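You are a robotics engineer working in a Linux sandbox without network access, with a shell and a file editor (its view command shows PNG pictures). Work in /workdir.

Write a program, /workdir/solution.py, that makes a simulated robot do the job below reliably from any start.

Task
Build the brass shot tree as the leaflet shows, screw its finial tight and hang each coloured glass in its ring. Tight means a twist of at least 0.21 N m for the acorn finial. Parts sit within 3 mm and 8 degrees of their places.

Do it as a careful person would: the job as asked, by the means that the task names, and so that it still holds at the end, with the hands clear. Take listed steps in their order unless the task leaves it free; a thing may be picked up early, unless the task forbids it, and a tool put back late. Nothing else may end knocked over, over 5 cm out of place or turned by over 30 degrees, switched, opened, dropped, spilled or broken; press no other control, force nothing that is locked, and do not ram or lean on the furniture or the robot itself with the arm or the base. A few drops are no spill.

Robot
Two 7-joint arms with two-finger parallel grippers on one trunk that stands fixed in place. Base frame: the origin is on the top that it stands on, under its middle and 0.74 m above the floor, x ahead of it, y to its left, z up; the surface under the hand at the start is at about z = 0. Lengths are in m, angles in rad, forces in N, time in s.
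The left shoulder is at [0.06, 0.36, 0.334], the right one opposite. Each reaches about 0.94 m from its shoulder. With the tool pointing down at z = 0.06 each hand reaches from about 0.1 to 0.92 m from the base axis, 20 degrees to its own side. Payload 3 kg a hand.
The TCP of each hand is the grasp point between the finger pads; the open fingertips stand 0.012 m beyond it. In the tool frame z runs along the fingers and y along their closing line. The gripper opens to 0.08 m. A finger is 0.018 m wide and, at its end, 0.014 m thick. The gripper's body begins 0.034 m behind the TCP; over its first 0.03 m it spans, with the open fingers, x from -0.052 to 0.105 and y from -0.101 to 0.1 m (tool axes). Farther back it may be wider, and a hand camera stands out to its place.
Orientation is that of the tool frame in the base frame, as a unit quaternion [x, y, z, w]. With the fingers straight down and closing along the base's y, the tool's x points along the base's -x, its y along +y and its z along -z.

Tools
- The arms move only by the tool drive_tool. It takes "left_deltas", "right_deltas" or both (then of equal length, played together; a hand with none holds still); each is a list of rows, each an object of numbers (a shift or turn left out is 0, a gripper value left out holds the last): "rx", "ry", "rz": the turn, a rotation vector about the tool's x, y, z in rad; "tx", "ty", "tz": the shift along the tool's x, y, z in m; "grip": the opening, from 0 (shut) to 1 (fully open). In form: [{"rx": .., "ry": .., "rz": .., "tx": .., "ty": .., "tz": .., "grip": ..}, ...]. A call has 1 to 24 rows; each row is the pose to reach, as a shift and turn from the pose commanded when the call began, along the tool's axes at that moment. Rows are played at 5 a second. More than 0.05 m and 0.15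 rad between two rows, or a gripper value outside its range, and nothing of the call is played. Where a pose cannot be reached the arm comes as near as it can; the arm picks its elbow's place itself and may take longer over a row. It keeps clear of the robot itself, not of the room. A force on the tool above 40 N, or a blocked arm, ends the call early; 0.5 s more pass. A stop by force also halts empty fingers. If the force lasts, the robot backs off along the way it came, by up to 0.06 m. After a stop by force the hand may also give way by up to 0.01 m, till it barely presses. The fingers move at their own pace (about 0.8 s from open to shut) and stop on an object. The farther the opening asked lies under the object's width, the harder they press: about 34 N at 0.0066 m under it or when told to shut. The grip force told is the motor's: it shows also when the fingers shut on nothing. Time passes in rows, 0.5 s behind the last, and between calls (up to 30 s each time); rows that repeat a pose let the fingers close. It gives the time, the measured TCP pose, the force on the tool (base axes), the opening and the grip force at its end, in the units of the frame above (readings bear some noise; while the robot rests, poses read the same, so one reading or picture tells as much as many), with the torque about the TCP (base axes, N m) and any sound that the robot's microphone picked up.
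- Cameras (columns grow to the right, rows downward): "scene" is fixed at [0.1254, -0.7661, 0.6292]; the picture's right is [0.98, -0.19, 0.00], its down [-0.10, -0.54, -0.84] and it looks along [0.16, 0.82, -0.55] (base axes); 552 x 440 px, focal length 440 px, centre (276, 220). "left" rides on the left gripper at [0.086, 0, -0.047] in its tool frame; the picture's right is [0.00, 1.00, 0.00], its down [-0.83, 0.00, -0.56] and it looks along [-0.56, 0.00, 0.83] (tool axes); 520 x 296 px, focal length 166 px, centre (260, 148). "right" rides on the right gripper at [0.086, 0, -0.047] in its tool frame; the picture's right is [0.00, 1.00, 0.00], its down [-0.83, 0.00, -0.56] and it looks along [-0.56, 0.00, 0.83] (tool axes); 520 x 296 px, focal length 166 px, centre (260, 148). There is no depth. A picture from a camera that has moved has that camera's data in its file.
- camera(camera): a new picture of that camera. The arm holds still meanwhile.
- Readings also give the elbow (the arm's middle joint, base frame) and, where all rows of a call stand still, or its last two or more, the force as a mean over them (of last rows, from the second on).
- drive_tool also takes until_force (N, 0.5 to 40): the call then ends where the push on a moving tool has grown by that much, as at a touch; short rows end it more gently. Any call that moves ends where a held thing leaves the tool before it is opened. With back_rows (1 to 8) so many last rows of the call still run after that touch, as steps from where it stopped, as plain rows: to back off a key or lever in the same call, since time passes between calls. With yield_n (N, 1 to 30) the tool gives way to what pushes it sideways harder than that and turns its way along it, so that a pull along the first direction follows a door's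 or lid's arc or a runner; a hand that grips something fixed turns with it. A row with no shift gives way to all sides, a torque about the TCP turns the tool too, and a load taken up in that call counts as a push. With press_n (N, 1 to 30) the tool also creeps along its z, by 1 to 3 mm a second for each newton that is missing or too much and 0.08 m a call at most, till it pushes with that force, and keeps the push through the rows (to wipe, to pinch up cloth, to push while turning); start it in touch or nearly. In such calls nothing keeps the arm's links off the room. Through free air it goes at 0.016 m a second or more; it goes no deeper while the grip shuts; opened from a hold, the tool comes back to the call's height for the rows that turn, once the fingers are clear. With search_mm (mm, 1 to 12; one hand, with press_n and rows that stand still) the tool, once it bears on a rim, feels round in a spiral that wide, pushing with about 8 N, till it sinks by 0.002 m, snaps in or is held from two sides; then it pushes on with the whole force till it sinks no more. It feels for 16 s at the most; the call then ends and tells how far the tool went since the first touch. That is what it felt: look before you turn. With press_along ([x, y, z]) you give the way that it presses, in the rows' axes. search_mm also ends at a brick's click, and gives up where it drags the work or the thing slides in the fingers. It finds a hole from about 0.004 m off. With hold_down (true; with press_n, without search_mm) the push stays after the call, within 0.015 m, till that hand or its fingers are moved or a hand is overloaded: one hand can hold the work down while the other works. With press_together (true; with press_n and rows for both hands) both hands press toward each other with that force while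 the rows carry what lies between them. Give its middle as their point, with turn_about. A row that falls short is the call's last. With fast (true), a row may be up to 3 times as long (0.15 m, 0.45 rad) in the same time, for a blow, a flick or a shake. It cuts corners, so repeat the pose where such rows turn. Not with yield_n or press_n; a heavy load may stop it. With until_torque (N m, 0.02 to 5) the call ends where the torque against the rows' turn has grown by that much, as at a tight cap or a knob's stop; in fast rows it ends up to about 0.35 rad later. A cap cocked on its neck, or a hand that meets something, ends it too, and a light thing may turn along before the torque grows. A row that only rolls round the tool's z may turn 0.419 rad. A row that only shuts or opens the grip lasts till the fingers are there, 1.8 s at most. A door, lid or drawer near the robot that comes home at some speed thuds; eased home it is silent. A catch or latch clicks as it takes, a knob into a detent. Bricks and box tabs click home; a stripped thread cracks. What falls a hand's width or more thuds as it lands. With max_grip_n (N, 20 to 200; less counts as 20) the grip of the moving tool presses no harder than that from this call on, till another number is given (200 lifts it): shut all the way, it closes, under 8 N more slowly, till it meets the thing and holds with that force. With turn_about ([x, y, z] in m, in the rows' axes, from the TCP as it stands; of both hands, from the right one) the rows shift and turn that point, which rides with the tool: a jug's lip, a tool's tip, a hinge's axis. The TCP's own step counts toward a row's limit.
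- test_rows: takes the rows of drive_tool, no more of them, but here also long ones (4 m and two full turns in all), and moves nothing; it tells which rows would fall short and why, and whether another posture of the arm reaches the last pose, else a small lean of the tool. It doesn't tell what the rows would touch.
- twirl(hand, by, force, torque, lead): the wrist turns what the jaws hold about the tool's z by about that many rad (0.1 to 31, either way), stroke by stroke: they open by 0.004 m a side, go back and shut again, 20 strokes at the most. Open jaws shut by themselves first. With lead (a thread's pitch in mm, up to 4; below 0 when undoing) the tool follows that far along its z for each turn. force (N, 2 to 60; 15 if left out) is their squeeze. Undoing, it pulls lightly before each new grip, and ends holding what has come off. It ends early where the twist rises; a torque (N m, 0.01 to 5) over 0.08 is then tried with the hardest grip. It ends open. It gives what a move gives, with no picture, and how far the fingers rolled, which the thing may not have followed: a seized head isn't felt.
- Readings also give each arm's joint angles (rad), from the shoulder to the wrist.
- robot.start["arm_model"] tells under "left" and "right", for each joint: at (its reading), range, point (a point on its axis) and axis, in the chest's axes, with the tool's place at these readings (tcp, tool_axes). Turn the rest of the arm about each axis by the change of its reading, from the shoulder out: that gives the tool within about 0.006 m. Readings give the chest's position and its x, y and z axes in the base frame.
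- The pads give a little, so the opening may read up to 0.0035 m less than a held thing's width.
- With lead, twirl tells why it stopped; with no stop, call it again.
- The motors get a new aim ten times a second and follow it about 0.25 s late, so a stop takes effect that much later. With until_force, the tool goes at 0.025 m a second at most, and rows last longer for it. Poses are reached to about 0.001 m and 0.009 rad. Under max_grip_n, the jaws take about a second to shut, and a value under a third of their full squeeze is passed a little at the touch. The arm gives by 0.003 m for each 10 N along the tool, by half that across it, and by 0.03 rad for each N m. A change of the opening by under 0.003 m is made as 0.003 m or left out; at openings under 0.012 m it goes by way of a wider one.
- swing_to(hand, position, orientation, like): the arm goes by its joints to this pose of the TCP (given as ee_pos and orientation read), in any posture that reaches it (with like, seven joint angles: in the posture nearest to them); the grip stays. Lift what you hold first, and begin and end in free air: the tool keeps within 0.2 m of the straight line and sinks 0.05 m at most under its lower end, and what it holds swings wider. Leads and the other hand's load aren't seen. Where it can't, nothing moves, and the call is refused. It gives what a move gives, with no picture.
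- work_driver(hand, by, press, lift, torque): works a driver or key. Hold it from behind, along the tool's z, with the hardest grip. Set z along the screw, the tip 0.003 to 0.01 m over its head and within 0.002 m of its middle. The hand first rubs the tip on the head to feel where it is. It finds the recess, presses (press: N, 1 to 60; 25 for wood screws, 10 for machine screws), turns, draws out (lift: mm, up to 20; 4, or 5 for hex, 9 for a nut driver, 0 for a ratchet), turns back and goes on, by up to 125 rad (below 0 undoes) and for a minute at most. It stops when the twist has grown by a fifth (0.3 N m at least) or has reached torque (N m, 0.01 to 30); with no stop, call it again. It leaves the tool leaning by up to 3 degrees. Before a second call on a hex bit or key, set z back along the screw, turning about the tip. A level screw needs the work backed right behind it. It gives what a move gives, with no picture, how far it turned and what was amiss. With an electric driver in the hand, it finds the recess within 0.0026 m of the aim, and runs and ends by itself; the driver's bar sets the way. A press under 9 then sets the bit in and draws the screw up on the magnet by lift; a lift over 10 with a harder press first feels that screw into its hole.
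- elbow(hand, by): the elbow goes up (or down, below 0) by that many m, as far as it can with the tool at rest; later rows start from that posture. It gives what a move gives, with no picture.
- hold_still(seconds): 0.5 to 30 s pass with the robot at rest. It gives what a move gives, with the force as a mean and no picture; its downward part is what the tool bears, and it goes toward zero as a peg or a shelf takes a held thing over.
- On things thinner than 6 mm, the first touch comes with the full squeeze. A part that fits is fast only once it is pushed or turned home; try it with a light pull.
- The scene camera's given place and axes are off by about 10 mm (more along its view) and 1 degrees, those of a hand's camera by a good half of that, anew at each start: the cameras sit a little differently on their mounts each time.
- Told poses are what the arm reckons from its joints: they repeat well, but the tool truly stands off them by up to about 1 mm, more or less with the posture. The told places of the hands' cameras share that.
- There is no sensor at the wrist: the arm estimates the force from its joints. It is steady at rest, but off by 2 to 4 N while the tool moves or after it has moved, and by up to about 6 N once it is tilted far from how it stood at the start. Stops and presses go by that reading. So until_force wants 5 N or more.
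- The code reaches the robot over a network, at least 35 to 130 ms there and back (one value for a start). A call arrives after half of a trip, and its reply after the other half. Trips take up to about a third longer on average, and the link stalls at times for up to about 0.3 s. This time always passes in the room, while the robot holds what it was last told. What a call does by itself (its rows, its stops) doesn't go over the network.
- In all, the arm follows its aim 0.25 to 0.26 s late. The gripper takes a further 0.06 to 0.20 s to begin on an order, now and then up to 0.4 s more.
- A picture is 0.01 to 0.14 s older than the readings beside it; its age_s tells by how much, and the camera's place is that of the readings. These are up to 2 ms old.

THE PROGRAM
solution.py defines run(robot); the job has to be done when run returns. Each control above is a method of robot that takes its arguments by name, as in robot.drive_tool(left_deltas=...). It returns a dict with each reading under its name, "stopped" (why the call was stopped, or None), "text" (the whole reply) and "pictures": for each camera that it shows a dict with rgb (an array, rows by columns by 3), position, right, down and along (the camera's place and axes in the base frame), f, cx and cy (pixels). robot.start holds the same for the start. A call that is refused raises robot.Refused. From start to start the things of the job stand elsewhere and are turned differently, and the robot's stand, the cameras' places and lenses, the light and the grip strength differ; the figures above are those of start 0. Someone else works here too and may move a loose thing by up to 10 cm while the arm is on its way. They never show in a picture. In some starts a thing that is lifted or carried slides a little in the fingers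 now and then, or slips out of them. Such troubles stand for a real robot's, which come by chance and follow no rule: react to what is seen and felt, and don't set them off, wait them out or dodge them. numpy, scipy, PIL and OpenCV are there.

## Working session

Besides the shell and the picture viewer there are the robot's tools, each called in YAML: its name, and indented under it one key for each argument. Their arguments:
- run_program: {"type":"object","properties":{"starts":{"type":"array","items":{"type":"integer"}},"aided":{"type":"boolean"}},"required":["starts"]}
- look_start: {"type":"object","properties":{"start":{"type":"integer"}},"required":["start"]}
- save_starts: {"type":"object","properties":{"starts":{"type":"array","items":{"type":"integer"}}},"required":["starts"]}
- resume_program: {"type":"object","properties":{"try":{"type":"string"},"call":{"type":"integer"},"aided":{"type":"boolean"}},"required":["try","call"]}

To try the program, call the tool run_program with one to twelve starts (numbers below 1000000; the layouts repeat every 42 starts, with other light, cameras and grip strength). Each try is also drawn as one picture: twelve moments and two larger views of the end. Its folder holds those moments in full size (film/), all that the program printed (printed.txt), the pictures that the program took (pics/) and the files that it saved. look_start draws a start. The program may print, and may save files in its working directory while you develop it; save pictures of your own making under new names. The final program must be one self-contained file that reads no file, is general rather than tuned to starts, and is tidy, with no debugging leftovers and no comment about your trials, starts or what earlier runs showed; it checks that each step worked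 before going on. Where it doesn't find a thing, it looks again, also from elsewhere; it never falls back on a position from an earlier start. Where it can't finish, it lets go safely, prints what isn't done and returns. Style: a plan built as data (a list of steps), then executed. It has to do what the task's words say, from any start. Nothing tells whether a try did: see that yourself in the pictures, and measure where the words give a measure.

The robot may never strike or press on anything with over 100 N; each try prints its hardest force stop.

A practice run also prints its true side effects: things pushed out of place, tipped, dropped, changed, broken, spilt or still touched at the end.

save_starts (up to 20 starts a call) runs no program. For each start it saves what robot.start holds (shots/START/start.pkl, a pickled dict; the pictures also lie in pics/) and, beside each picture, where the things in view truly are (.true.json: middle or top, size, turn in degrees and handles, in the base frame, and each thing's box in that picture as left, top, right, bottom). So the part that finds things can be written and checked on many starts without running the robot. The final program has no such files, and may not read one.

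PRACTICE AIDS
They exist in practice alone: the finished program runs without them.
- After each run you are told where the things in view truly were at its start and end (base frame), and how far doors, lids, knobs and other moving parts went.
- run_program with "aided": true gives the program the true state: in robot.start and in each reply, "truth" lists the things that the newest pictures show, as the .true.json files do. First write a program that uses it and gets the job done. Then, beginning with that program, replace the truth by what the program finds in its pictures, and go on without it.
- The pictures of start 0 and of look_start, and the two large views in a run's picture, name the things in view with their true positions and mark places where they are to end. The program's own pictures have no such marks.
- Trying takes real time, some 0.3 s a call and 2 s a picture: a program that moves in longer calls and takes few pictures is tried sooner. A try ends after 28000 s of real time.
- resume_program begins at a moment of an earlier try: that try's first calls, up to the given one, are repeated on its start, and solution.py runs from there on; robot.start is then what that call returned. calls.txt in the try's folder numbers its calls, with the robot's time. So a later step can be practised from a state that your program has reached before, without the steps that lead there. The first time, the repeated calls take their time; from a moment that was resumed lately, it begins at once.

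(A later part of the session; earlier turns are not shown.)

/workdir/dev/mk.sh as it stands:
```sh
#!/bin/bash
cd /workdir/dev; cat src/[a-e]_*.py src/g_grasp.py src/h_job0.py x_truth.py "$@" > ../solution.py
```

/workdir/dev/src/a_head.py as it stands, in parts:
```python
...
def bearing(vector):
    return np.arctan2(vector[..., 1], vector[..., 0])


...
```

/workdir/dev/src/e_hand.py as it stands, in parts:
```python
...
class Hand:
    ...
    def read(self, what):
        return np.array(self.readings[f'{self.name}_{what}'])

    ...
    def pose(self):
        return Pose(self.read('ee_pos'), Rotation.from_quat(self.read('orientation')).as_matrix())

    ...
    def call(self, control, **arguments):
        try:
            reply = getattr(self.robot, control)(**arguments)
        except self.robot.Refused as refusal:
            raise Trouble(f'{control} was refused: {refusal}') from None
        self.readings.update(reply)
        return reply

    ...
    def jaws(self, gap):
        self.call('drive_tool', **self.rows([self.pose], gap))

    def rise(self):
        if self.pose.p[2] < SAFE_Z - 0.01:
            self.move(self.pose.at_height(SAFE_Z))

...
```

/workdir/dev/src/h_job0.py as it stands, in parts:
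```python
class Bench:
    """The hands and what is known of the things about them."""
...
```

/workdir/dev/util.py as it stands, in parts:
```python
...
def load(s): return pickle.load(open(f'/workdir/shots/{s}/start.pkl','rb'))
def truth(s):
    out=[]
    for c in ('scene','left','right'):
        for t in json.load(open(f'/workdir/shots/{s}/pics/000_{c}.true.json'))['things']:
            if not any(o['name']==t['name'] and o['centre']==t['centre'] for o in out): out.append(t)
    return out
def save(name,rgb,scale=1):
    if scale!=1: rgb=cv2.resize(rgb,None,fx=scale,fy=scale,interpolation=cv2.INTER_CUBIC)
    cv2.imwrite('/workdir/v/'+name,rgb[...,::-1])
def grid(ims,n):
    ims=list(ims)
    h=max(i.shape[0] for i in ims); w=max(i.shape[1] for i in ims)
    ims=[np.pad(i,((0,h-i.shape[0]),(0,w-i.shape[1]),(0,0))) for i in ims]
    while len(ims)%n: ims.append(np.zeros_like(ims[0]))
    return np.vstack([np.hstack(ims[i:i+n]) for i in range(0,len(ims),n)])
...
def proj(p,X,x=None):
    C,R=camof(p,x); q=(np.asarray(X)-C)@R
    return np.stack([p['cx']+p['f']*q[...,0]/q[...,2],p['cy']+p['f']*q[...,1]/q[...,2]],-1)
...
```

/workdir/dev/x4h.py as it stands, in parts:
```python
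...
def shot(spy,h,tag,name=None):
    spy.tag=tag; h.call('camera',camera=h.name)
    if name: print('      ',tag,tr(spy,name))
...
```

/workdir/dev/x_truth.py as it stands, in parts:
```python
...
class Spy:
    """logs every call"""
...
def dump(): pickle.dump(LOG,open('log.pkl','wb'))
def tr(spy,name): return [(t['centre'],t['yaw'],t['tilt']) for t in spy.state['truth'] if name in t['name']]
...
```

resume_program:
  try: "024_start0"
  call: 209
  aided: true

```text
start 0: the program ran to its end; ended at 422 s after 12 calls; force stops 0; side effects: none; picture: runs/025_start0/film.png
truly, at the start (base frame, m): tree stand middle [0.285, 0.044, 0.108], turned -88.0 degrees; long tree arm middle [0.319, 0.171, 0.009], turned 4.0 degrees; spacer sleeve middle [0.227, -0.261, 0.023], turned -113.0 degrees; green shooter glass middle [0.371, -0.264, 0.029], turned 120.0 degrees; green shooter glass middle [0.419, -0.045, 0.029], turned 44.0 degrees; medium tree arm middle [0.342, 0.261, 0.009], turned -4.0 degrees; spacer sleeve middle [0.131, -0.1, 0.023], turned 7.0 degrees; orange shooter glass middle [0.194, -0.185, 0.029], turned 144.0 degrees; orange shooter glass middle [0.294, -0.09, 0.029], turned 90.0 degrees; short tree arm middle [0.318, 0.366, 0.009], turned -11.0 degrees; blue shooter glass middle [0.367, -0.181, 0.029], turned 99.0 degrees; blue shooter glass middle [0.444, 0.042, 0.029], turned -43.0 degrees; acorn finial middle [0.291, -0.274, 0.012], turned -30.0 degrees; shot tree leaflet middle [0.618, -0.205, 0.133], turned -90.0 degrees; red dasher bottle middle [0.415, -0.375, 0.05], turned -90.0 degrees; small rye bottle middle [0.44, -0.465, 0.07], turned -90.0 degrees
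truly, at the end (base frame, m): tree stand middle [0.285, 0.044, 0.108], turned -88.0 degrees; long tree arm middle [0.285, 0.044, 0.067], turned 31.0 degrees; spacer sleeve middle [0.285, 0.044, 0.099], turned -105.0 degrees; green shooter glass middle [0.371, -0.264, 0.029], turned 120.0 degrees; green shooter glass middle [0.419, -0.045, 0.029], turned 44.0 degrees; medium tree arm middle [0.285, 0.044, 0.131], turned -88.0 degrees; spacer sleeve middle [0.285, 0.043, 0.163], turned 46.0 degrees; orange shooter glass middle [0.194, -0.185, 0.029], turned 144.0 degrees; orange shooter glass middle [0.294, -0.09, 0.029], turned 90.0 degrees; short tree arm middle [0.285, 0.044, 0.195], turned -28.0 degrees; blue shooter glass middle [0.421, 0.3, 0.029], turned 135.0 degrees; blue shooter glass middle [0.444, 0.042, 0.029], turned -43.0 degrees; acorn finial middle [0.285, 0.044, 0.225], turned 179.0 degrees; copper stirring spoon middle [0.187, -0.727, 0.021], turned -90.0 degrees; bar board middle [0.33, -0.73, 0.022], turned -90.0 degrees; spoon holder middle [0.187, -0.72, 0.013], turned -90.0 degrees
left p[0.285 0.044 0.226] yaw -75 tilt 0 cost 5.2 out 0 q[ 0.9 -0.5  0.1  2.5  0.   1.1 -0.4]
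       over [([0.285, 0.044, 0.232], 29.0, 0)]
       at [([0.285, 0.044, 0.232], 29.0, 0)]
MARK 8
    [9] twirl left [0.2854, 0.043, 0.2238] F[0.7, 1.2, 0.1] g0.0419 t358.4 fingers rolled: 19.373 strokes: 7
eft_joint angles: [1.82, -0.476, -0.909, 2.691, -0.517, 0.829, -3.641]
left_elbow: [0.148, 0.4411, 0.6381]
right_ee_pos: [0.2598, -0.7397, 0.4038]
right_orientation: [0.342, 0.94, 0.001, 0.0]
right_contact_force: [0.4, -1.4, 1.0]
right_mean force: [0.5, -1.34, 1.03]
right_torque: [0.13, -0.05, 0.08]
right_finger_gap: 0.0458
right_finger_force: 0.0
right_joint angles: [-0.681, -0.433, -0.353, 2.3, -0.152, 1.257, -0.257]
right_elbow: [-0.0061, -0.343, 0.653]
chest position: [-0.0002, 0.0002, 0.3339]
chest axes: [[1.0, 0.0, 0.0], [0.0, 1.0, 0.0], [0.0, 0.0, 1.0]]
fingers rolled: 19.373
strokes: 7 {'stopped': None, 'clock': 358.4, 'fingers rolled': 19.373, 'strokes': 7, 'pictures': {}} [ 0.2   0.35 -0.14]
    [10] pic 2 left twirled
       twirled [([0.285, 0.044, 0.228], 0.0, 0)]
[([0.285, 0.044, 0.108], -88.0, 0)] [([0.285, 0.044, 0.195], -28.0, 0)]
    [11] twirl left [0.2854, 0.0435, 0.2207] F[0.5, 1.0, 0.0] g0.0419 t421.8 fingers rolled: 15.708 strokes: 6
_joint angles: [1.819, -0.475, -0.913, 2.7, -0.527, 0.81, -3.646]
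left_elbow: [0.1477, 0.4401, 0.6381]
right_ee_pos: [0.2598, -0.7397, 0.4038]
right_orientation: [0.342, 0.94, 0.001, -0.001]
right_contact_force: [0.5, -0.6, 0.1]
right_mean force: [0.4, -0.54, -0.01]
right_torque: [0.02, -0.08, 0.06]
right_finger_gap: 0.0458
right_finger_force: 0.1
right_joint angles: [-0.681, -0.433, -0.353, 2.3, -0.152, 1.257, -0.257]
right_elbow: [-0.0061, -0.343, 0.653]
chest position: [-0.0002, 0.0002, 0.3339]
chest axes: [[1.0, 0.0, 0.0], [0.0, 1.0, 0.0], [0.0, 0.0, 1.0]]
fingers rolled: 15.708
strokes: 6 {'stopped': None, 'clock': 421.8, 'fingers rolled': 15.708, 'strokes': 6, 'pictures': {}} [ 0.16  0.31 -0.06]
    [12] pic 3 left twirled
       twirled [([0.285, 0.044, 0.225], 179.0, 0)]
[([0.285, 0.044, 0.108], -88.0, 0)] [([0.285, 0.044, 0.195], -28.0, 0)]
```

```bash
cd /workdir/dev; cat > x8.py <<'E'
def main(spy):
    b=Bench(spy); h=b.hands[0]; spy.quiet=False; h.call('hold_still',seconds=0.5)
    for k in range(2):
        r=h.call('twirl',hand=h.name,by=31. if k==0 else 1.0,force=15.,torque=0.26,lead=1.25); print({k:v for k,v in r.items() if not k.startswith(('left','right','chest','text','truth'))}, h.read('torque'))
        shot(spy,h,'twirled','finial'); print(tr(spy,'stand'),tr(spy,'short'))
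    print('MARK',spy.n)
def run(robot):
    spy=Spy(robot,pickle.load(open('/workdir/shots/0/start.pkl','rb'))); spy.quiet=True
    try: main(spy)
    finally: dump()
E
./mk.sh x4h.py x8.py
```

```text
(no output)
```

resume_program:
  try: "025_start0"
  call: 221
  aided: true

```text
start 0: the program ran to its end; ended at 457 s after 5 calls; force stops 0; side effects: none; picture: runs/026_start0/film.png
truly, at the start (base frame, m): tree stand middle [0.285, 0.044, 0.108], turned -88.0 degrees; long tree arm middle [0.319, 0.171, 0.009], turned 4.0 degrees; spacer sleeve middle [0.227, -0.261, 0.023], turned -113.0 degrees; green shooter glass middle [0.371, -0.264, 0.029], turned 120.0 degrees; green shooter glass middle [0.419, -0.045, 0.029], turned 44.0 degrees; medium tree arm middle [0.342, 0.261, 0.009], turned -4.0 degrees; spacer sleeve middle [0.131, -0.1, 0.023], turned 7.0 degrees; orange shooter glass middle [0.194, -0.185, 0.029], turned 144.0 degrees; orange shooter glass middle [0.294, -0.09, 0.029], turned 90.0 degrees; short tree arm middle [0.318, 0.366, 0.009], turned -11.0 degrees; blue shooter glass middle [0.367, -0.181, 0.029], turned 99.0 degrees; blue shooter glass middle [0.444, 0.042, 0.029], turned -43.0 degrees; acorn finial middle [0.291, -0.274, 0.012], turned -30.0 degrees; shot tree leaflet middle [0.618, -0.205, 0.133], turned -90.0 degrees; red dasher bottle middle [0.415, -0.375, 0.05], turned -90.0 degrees; small rye bottle middle [0.44, -0.465, 0.07], turned -90.0 degrees
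truly, at the end (base frame, m): tree stand middle [0.285, 0.044, 0.108], turned -88.0 degrees; long tree arm middle [0.285, 0.044, 0.067], turned 31.0 degrees; spacer sleeve middle [0.285, 0.044, 0.099], turned -105.0 degrees; green shooter glass middle [0.371, -0.264, 0.029], turned 120.0 degrees; green shooter glass middle [0.419, -0.045, 0.029], turned 44.0 degrees; medium tree arm middle [0.285, 0.044, 0.131], turned -88.0 degrees; spacer sleeve middle [0.285, 0.043, 0.163], turned 46.0 degrees; orange shooter glass middle [0.194, -0.185, 0.029], turned 144.0 degrees; orange shooter glass middle [0.294, -0.09, 0.029], turned 90.0 degrees; short tree arm middle [0.285, 0.044, 0.195], turned -28.0 degrees; blue shooter glass middle [0.421, 0.3, 0.029], turned 135.0 degrees; blue shooter glass middle [0.444, 0.042, 0.029], turned -43.0 degrees; acorn finial middle [0.285, 0.044, 0.225], turned 14.0 degrees; copper stirring spoon middle [0.187, -0.727, 0.021], turned -90.0 degrees; bar board middle [0.33, -0.73, 0.022], turned -90.0 degrees; spoon holder middle [0.187, -0.72, 0.013], turned -90.0 degrees
    [1] hold_ right [0.2598, -0.7397, 0.4038] F[1.2, -1.5, 0.1] g0.0458 t423.4
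    [2] twirl left [0.2852, 0.044, 0.2197] F[-1.0, 0.9, -0.2] g0.042 t448.4 fingers rolled: 2.356 strokes: 3 stopped: the twist at the wrist rose to the torque asked for
{'stopped': 'the twist at the wrist rose to the torque asked for', 'clock': 448.4, 'fingers rolled': 2.356, 'strokes': 3, 'pictures': {}} [-0.11  0.01 -0.12]
    [3] pic 0 left twirled
       twirled [([0.285, 0.044, 0.225], 14.0, 0)]
[([0.285, 0.044, 0.108], -88.0, 0)] [([0.285, 0.044, 0.195], -28.0, 0)]
    [4] twirl left [0.2853, 0.0437, 0.2197] F[-0.4, 1.5, 0.0] g0.0419 t456.5 fingers rolled: 0.995 strokes: 1
{'stopped': None, 'clock': 456.5, 'fingers rolled': 0.995, 'strokes': 1, 'pictures': {}} [0.09 0.25 0.02]
    [5] pic 1 left twirled
       twirled [([0.285, 0.044, 0.225], 14.0, 0)]
[([0.285, 0.044, 0.108], -88.0, 0)] [([0.285, 0.044, 0.195], -28.0, 0)]
MARK 5
```

```bash
cd /workdir/dev; cat > x8.py <<'E'
def main(spy):
    b=Bench(spy); h=b.hands[0]; h.call('hold_still',seconds=0.5)
    def rep(tag,r=None):
        spy.tag=tag; h.call('camera',camera='left'); print(tag,'hand %.1f'%np.degrees(bearing(h.pose.R[:,1])),'tz',h.read('torque')[2],'ff',h.read('finger_force'),'fin',tr(spy,'finial')[0][1],'stand',tr(spy,'stand')[0][1],tr(spy,'short')[0][1])
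    def roll(a,**k): r=h.call('drive_tool',left_deltas=[{'rz':a}]*4,**k); rep('roll %.2f'%a)
    rep('open'); roll(-0.6*0.3); roll(0.1); h.jaws(0); rep('shut')
    for k in range(3): roll(-0.15)
    for k in range(4): roll(0.08)
    for k in range(14): roll(0.04)
def run(robot):
    spy=Spy(robot,pickle.load(open('/workdir/shots/0/start.pkl','rb'))); spy.quiet=True
    try: main(spy)
    finally: dump()
E
./mk.sh x4h.py x8.py
```

```text
(no output)
```

resume_program:
  try: "026_start0"
  call: 226
  aided: true

```text
start 0: the program ran to its end; ended at 495 s after 50 calls; force stops 0; side effects: tr finial is still touched; picture: runs/027_start0/film.png
truly, at the start (base frame, m): tree stand middle [0.285, 0.044, 0.108], turned -88.0 degrees; long tree arm middle [0.319, 0.171, 0.009], turned 4.0 degrees; spacer sleeve middle [0.227, -0.261, 0.023], turned -113.0 degrees; green shooter glass middle [0.371, -0.264, 0.029], turned 120.0 degrees; green shooter glass middle [0.419, -0.045, 0.029], turned 44.0 degrees; medium tree arm middle [0.342, 0.261, 0.009], turned -4.0 degrees; spacer sleeve middle [0.131, -0.1, 0.023], turned 7.0 degrees; orange shooter glass middle [0.194, -0.185, 0.029], turned 144.0 degrees; orange shooter glass middle [0.294, -0.09, 0.029], turned 90.0 degrees; short tree arm middle [0.318, 0.366, 0.009], turned -11.0 degrees; blue shooter glass middle [0.367, -0.181, 0.029], turned 99.0 degrees; blue shooter glass middle [0.444, 0.042, 0.029], turned -43.0 degrees; acorn finial middle [0.291, -0.274, 0.012], turned -30.0 degrees; shot tree leaflet middle [0.618, -0.205, 0.133], turned -90.0 degrees; red dasher bottle middle [0.415, -0.375, 0.05], turned -90.0 degrees; small rye bottle middle [0.44, -0.465, 0.07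], turned -90.0 degrees
truly, at the end (base frame, m): tree stand middle [0.285, 0.044, 0.108], turned -88.0 degrees; long tree arm middle [0.285, 0.044, 0.067], turned 31.0 degrees; spacer sleeve middle [0.285, 0.044, 0.099], turned -106.0 degrees; green shooter glass middle [0.371, -0.264, 0.029], turned 120.0 degrees; green shooter glass middle [0.419, -0.045, 0.029], turned 44.0 degrees; medium tree arm middle [0.285, 0.044, 0.131], turned -89.0 degrees; spacer sleeve middle [0.285, 0.043, 0.163], turned 45.0 degrees; orange shooter glass middle [0.194, -0.185, 0.029], turned 144.0 degrees; orange shooter glass middle [0.294, -0.09, 0.029], turned 90.0 degrees; short tree arm middle [0.285, 0.043, 0.195], turned -28.0 degrees; blue shooter glass middle [0.421, 0.3, 0.029], turned 135.0 degrees; blue shooter glass middle [0.444, 0.042, 0.029], turned -43.0 degrees; acorn finial middle [0.285, 0.044, 0.225], turned 10.0 degrees; copper stirring spoon middle [0.187, -0.727, 0.021], turned -90.0 degrees; bar board middle [0.33, -0.73, 0.022], turned -90.0 degrees; spoon holder middle [0.187, -0.72, 0.013], turned -90.0 degrees
open hand 179.7 tz 0.02 ff 0.1 fin 14.0 stand -88.0 -28.0
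roll -0.18 hand -169.8 tz 0.0 ff 0.0 fin 14.0 stand -88.0 -28.0
roll 0.10 hand -175.7 tz -0.08 ff 0.0 fin 14.0 stand -88.0 -28.0
shut hand -175.8 tz -0.08 ff 33.7 fin 14.0 stand -88.0 -28.0
roll -0.15 hand -167.2 tz -0.22 ff 34.0 fin 22.0 stand -88.0 -28.0
roll -0.15 hand -158.7 tz -0.19 ff 34.3 fin 31.0 stand -88.0 -28.0
roll -0.15 hand -150.0 tz -0.19 ff 34.1 fin 40.0 stand -88.0 -28.0
roll 0.08 hand -154.5 tz -0.12 ff 34.3 fin 40.0 stand -88.0 -28.0
roll 0.08 hand -158.9 tz 0.11 ff 33.9 fin 35.0 stand -88.0 -28.0
roll 0.08 hand -163.5 tz 0.07 ff 33.9 fin 31.0 stand -88.0 -28.0
roll 0.08 hand -168.0 tz -0.1 ff 33.6 fin 27.0 stand -88.0 -28.0
roll 0.04 hand -170.2 tz 0.0 ff 33.7 fin 25.0 stand -88.0 -28.0
roll 0.04 hand -172.3 tz 0.11 ff 34.1 fin 23.0 stand -88.0 -28.0
roll 0.04 hand -174.4 tz 0.18 ff 33.9 fin 21.0 stand -88.0 -28.0
roll 0.04 hand -176.7 tz 0.09 ff 34.2 fin 19.0 stand -88.0 -28.0
roll 0.04 hand -179.0 tz 0.14 ff 33.8 fin 16.0 stand -88.0 -28.0
roll 0.04 hand 178.5 tz 0.18 ff 34.4 fin 14.0 stand -88.0 -28.0
roll 0.04 hand 176.4 tz 0.35 ff 34.0 fin 13.0 stand -88.0 -28.0
roll 0.04 hand 174.0 tz 0.07 ff 33.7 fin 11.0 stand -88.0 -28.0
roll 0.04 hand 172.0 tz 0.09 ff 33.6 fin 10.0 stand -88.0 -28.0
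roll 0.04 hand 169.6 tz 0.05 ff 33.6 fin 10.0 stand -88.0 -28.0
roll 0.04 hand 167.3 tz 0.09 ff 33.8 fin 10.0 stand -88.0 -28.0
roll 0.04 hand 164.8 tz 0.1 ff 33.9 fin 10.0 stand -88.0 -28.0
roll 0.04 hand 162.6 tz 0.11 ff 33.8 fin 10.0 stand -88.0 -28.0
roll 0.04 hand 160.0 tz -0.05 ff 34.4 fin 10.0 stand -88.0 -28.0
```

```bash
cd /workdir/dev; cat > x8.py <<'E'
def main(spy):
    b=Bench(spy); h=b.hands[0]; h.call('hold_still',seconds=0.5)
    def rep(tag,r=None):
        spy.tag=tag; h.call('camera',camera='left'); print(tag,'hand %.1f'%np.degrees(bearing(h.pose.R[:,1])),'tz',h.read('torque')[2],'ff',h.read('finger_force'),'fin',tr(spy,'finial')[0][1],'stand',tr(spy,'stand')[0][1],tr(spy,'short')[0][1])
    def roll(a,n=1,**k): r=h.call('drive_tool',left_deltas=[{'rz':a*(i+1)} for i in range(n)],**k); rep('roll %.2f %s'%(a,k))
    for t in (0.3,0.35,0.4,0.5):
        r=h.call('twirl',hand=h.name,by=3.,force=30.,torque=t,lead=1.25); rep('twirl %.2f'%t)
    h.jaws(0)
    for t in (0.25,0.35,0.45,0.6):
        h.jaws(0.042); roll(-0.2,3); h.jaws(0); roll(0.05,12,until_torque=t)
    h.jaws(0.046); h.rise()
def run(robot):
    spy=Spy(robot,pickle.load(open('/workdir/shots/0/start.pkl','rb'))); spy.quiet=True
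    try: main(spy)
    finally: dump()
E
./mk.sh x4h.py x8.py
```

```text
(no output)
```

resume_program:
  try: "026_start0"
  call: 226
  aided: true

```text
start 0: the program ran to its end; ended at 582 s after 36 calls; force stops 0; side effects: none; picture: runs/028_start0/film.png
truly, at the start (base frame, m): tree stand middle [0.285, 0.044, 0.108], turned -88.0 degrees; long tree arm middle [0.319, 0.171, 0.009], turned 4.0 degrees; spacer sleeve middle [0.227, -0.261, 0.023], turned -113.0 degrees; green shooter glass middle [0.371, -0.264, 0.029], turned 120.0 degrees; green shooter glass middle [0.419, -0.045, 0.029], turned 44.0 degrees; medium tree arm middle [0.342, 0.261, 0.009], turned -4.0 degrees; spacer sleeve middle [0.131, -0.1, 0.023], turned 7.0 degrees; orange shooter glass middle [0.194, -0.185, 0.029], turned 144.0 degrees; orange shooter glass middle [0.294, -0.09, 0.029], turned 90.0 degrees; short tree arm middle [0.318, 0.366, 0.009], turned -11.0 degrees; blue shooter glass middle [0.367, -0.181, 0.029], turned 99.0 degrees; blue shooter glass middle [0.444, 0.042, 0.029], turned -43.0 degrees; acorn finial middle [0.291, -0.274, 0.012], turned -30.0 degrees; shot tree leaflet middle [0.618, -0.205, 0.133], turned -90.0 degrees; red dasher bottle middle [0.415, -0.375, 0.05], turned -90.0 degrees; small rye bottle middle [0.44, -0.465, 0.07], turned -90.0 degrees
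truly, at the end (base frame, m): tree stand middle [0.285, 0.044, 0.108], turned -88.0 degrees; long tree arm middle [0.285, 0.044, 0.067], turned 31.0 degrees; spacer sleeve middle [0.285, 0.044, 0.099], turned -106.0 degrees; green shooter glass middle [0.371, -0.264, 0.029], turned 120.0 degrees; green shooter glass middle [0.419, -0.045, 0.029], turned 44.0 degrees; medium tree arm middle [0.285, 0.044, 0.131], turned -89.0 degrees; spacer sleeve middle [0.285, 0.043, 0.163], turned 45.0 degrees; orange shooter glass middle [0.194, -0.185, 0.029], turned 144.0 degrees; orange shooter glass middle [0.294, -0.09, 0.029], turned 90.0 degrees; short tree arm middle [0.285, 0.043, 0.195], turned -28.0 degrees; blue shooter glass middle [0.421, 0.3, 0.029], turned 135.0 degrees; blue shooter glass middle [0.444, 0.042, 0.029], turned -43.0 degrees; acorn finial middle [0.285, 0.044, 0.225], turned 7.0 degrees; copper stirring spoon middle [0.187, -0.727, 0.021], turned -90.0 degrees; bar board middle [0.33, -0.73, 0.022], turned -90.0 degrees; spoon holder middle [0.187, -0.72, 0.013], turned -90.0 degrees
    [2] twirl left [0.2848, 0.0435, 0.2191] F[-0.5, 1.8, -0.5] g0.0418 t477.9 fingers rolled: 0.035 strokes: 2 stopped: the twist at the wrist rose to the torque asked for
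twirl 0.30 hand -64.5 tz -0.26 ff 0.1 fin 10.0 stand -88.0 -28.0
    [4] twirl left [0.2855, 0.0439, 0.2184] F[0.2, 2.3, 0.4] g0.0421 t504.8 fingers rolled: 1.466 strokes: 4 stopped: the twist at the wrist rose to the torque asked for
twirl 0.35 hand -129.4 tz -0.01 ff 0.0 fin 9.0 stand -88.0 -28.0
    [6] twirl left [0.2854, 0.0435, 0.218] F[-0.8, 1.0, -0.8] g0.0424 t524.1 fingers rolled: 3.002 strokes: 2
twirl 0.40 hand 179.4 tz -0.09 ff 0.0 fin 7.0 stand -88.0 -28.0
    [8] twirl left [0.2853, 0.0434, 0.2166] F[0.6, 0.5, -0.3] g0.0427 t551.8 fingers rolled: 3.002 strokes: 3
twirl 0.50 hand -172.8 tz -0.23 ff 0.1 fin 7.0 stand -88.0 -28.0
roll -0.20 {} hand -138.2 tz -0.29 ff 0.0 fin 7.0 stand -88.0 -28.0
    [15] drive left [0.2856, 0.0438, 0.2162] F[0.1, 2.0, 0.2] g0.0276 t558.2 stopped in row 2 (left hand): the torque grew by the amount asked; the commanded pose is now the measured one
roll 0.05 {'until_torque': 0.25} hand -139.0 tz -0.17 ff 33.8 fin 7.0 stand -88.0 -28.0
roll -0.20 {} hand -104.1 tz -0.27 ff 0.0 fin 7.0 stand -88.0 -28.0
    [21] drive left [0.2858, 0.0437, 0.2165] F[-1.3, 0.8, -0.9] g0.0274 t563.3 stopped in row 2 (left hand): the torque grew by the amount asked; the commanded pose is now the measured one
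roll 0.05 {'until_torque': 0.35} hand -105.3 tz -0.27 ff 34.4 fin 7.0 stand -88.0 -28.0
roll -0.20 {} hand -70.2 tz -0.05 ff 0.0 fin 7.0 stand -88.0 -28.0
    [27] drive left [0.2861, 0.0436, 0.2165] F[-0.8, 1.8, -0.2] g0.0271 t571.6 stopped in row 12 (left hand): the torque grew by the amount asked; the commanded pose is now the measured one
roll 0.05 {'until_torque': 0.45} hand -100.8 tz -0.02 ff 33.7 fin 7.0 stand -88.0 -28.0
roll -0.20 {} hand -66.0 tz 0.03 ff 0.1 fin 7.0 stand -88.0 -28.0
roll 0.05 {'until_torque': 0.6} hand -100.0 tz 0.28 ff 34.0 fin 7.0 stand -88.0 -28.0
```

```bash
cd /workdir/dev; cat > /tmp/q.py <<'E'
import sys; sys.path.insert(0,'/workdir/dev')
from util import *
ims=[]
for run,i in (('017_start0',1),('017_start7',0),('017_start11',8),('017_start34',9)):
    t,c,r=pickle.load(open(f'../runs/{run}/log.pkl','rb'))[i]; p=r['pictures'][c]; im=p['rgb']
    X=np.stack(np.meshgrid(np.arange(0.15,0.5,0.01),np.arange(-0.3,0.45,0.01),[0.]),-1).reshape(-1,3); q=proj(p,X).astype(int); ok=(q>=0).all(1)&(q[:,0]<520)&(q[:,1]<200)
    L=np.log(cv2.GaussianBlur(im.astype(np.float32),(0,0),0.7)+8); T=np.median(L[q[ok,1],q[ok,0]],0); print(np.exp(T)-8)
    d=L-T; l=d.mean(2); u=d[...,0]-d[...,1]; v=d[...,1]-d[...,2]
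    f=lambda a,s:cv2.applyColorMap(np.clip(128+a/s*128,0,255).astype(np.uint8),cv2.COLORMAP_TURBO)[...,::-1]
    ims+=[x[::-1,::-1] for x in (im,f(u,0.5),f(v,0.5))]
save('a.png',grid(ims,3))
E
python3 /tmp/q.py
```

```text
[148.93915 121.6445   87.80099]
[199.49847  165.19672  125.886795]
[182.09207 142.74947 103.12363]
[174.52345  141.81523  105.679825]
```

View /workdir/v/a.png

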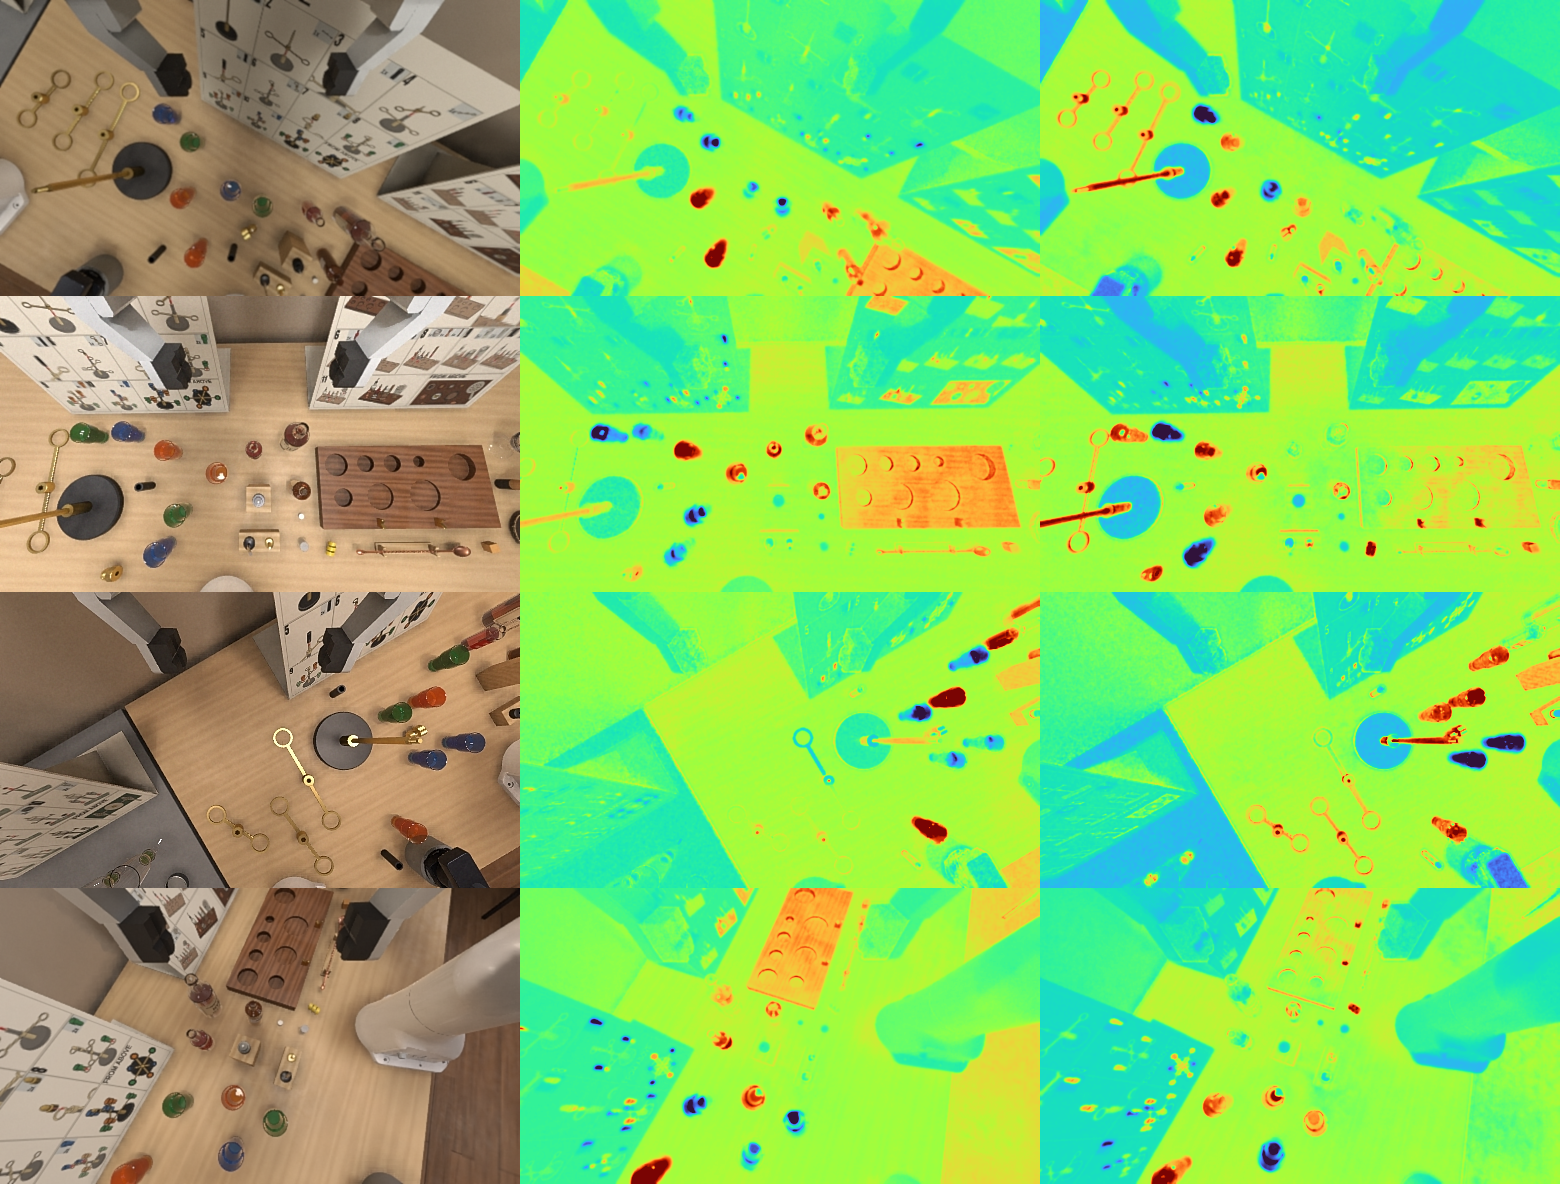

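```bash
cd /workdir/dev; cat > /tmp/q.py <<'E'
import sys; sys.path.insert(0,'/workdir/dev')
from util import *
ims=[]
for run in ('017_start0','017_start7','017_start11','017_start34'):
    L=pickle.load(open(f'../runs/{run}/log.pkl','rb')); S=[t for t in pickle.load(open(f'../runs/{run}/truth.pkl','rb')) if t['name']=='tree stand'][0]['centre']
    for i in (4,5,6,11,12,13):
        t,c,r=L[i]; p=r['pictures'][c]; u,v=proj(p,[S[0],S[1],0.2]).astype(int)
        im=np.pad(p['rgb'],((50,50),(50,50),(0,0)))[v+50-32:v+50+32,u+50-32:u+50+32][::-1,::-1]; ims.append(cv2.resize(im,None,fx=4,fy=4,interpolation=cv2.INTER_CUBIC))
save('a.png',grid(ims,6))
E
python3 /tmp/q.py
```

```text
(no output)
```

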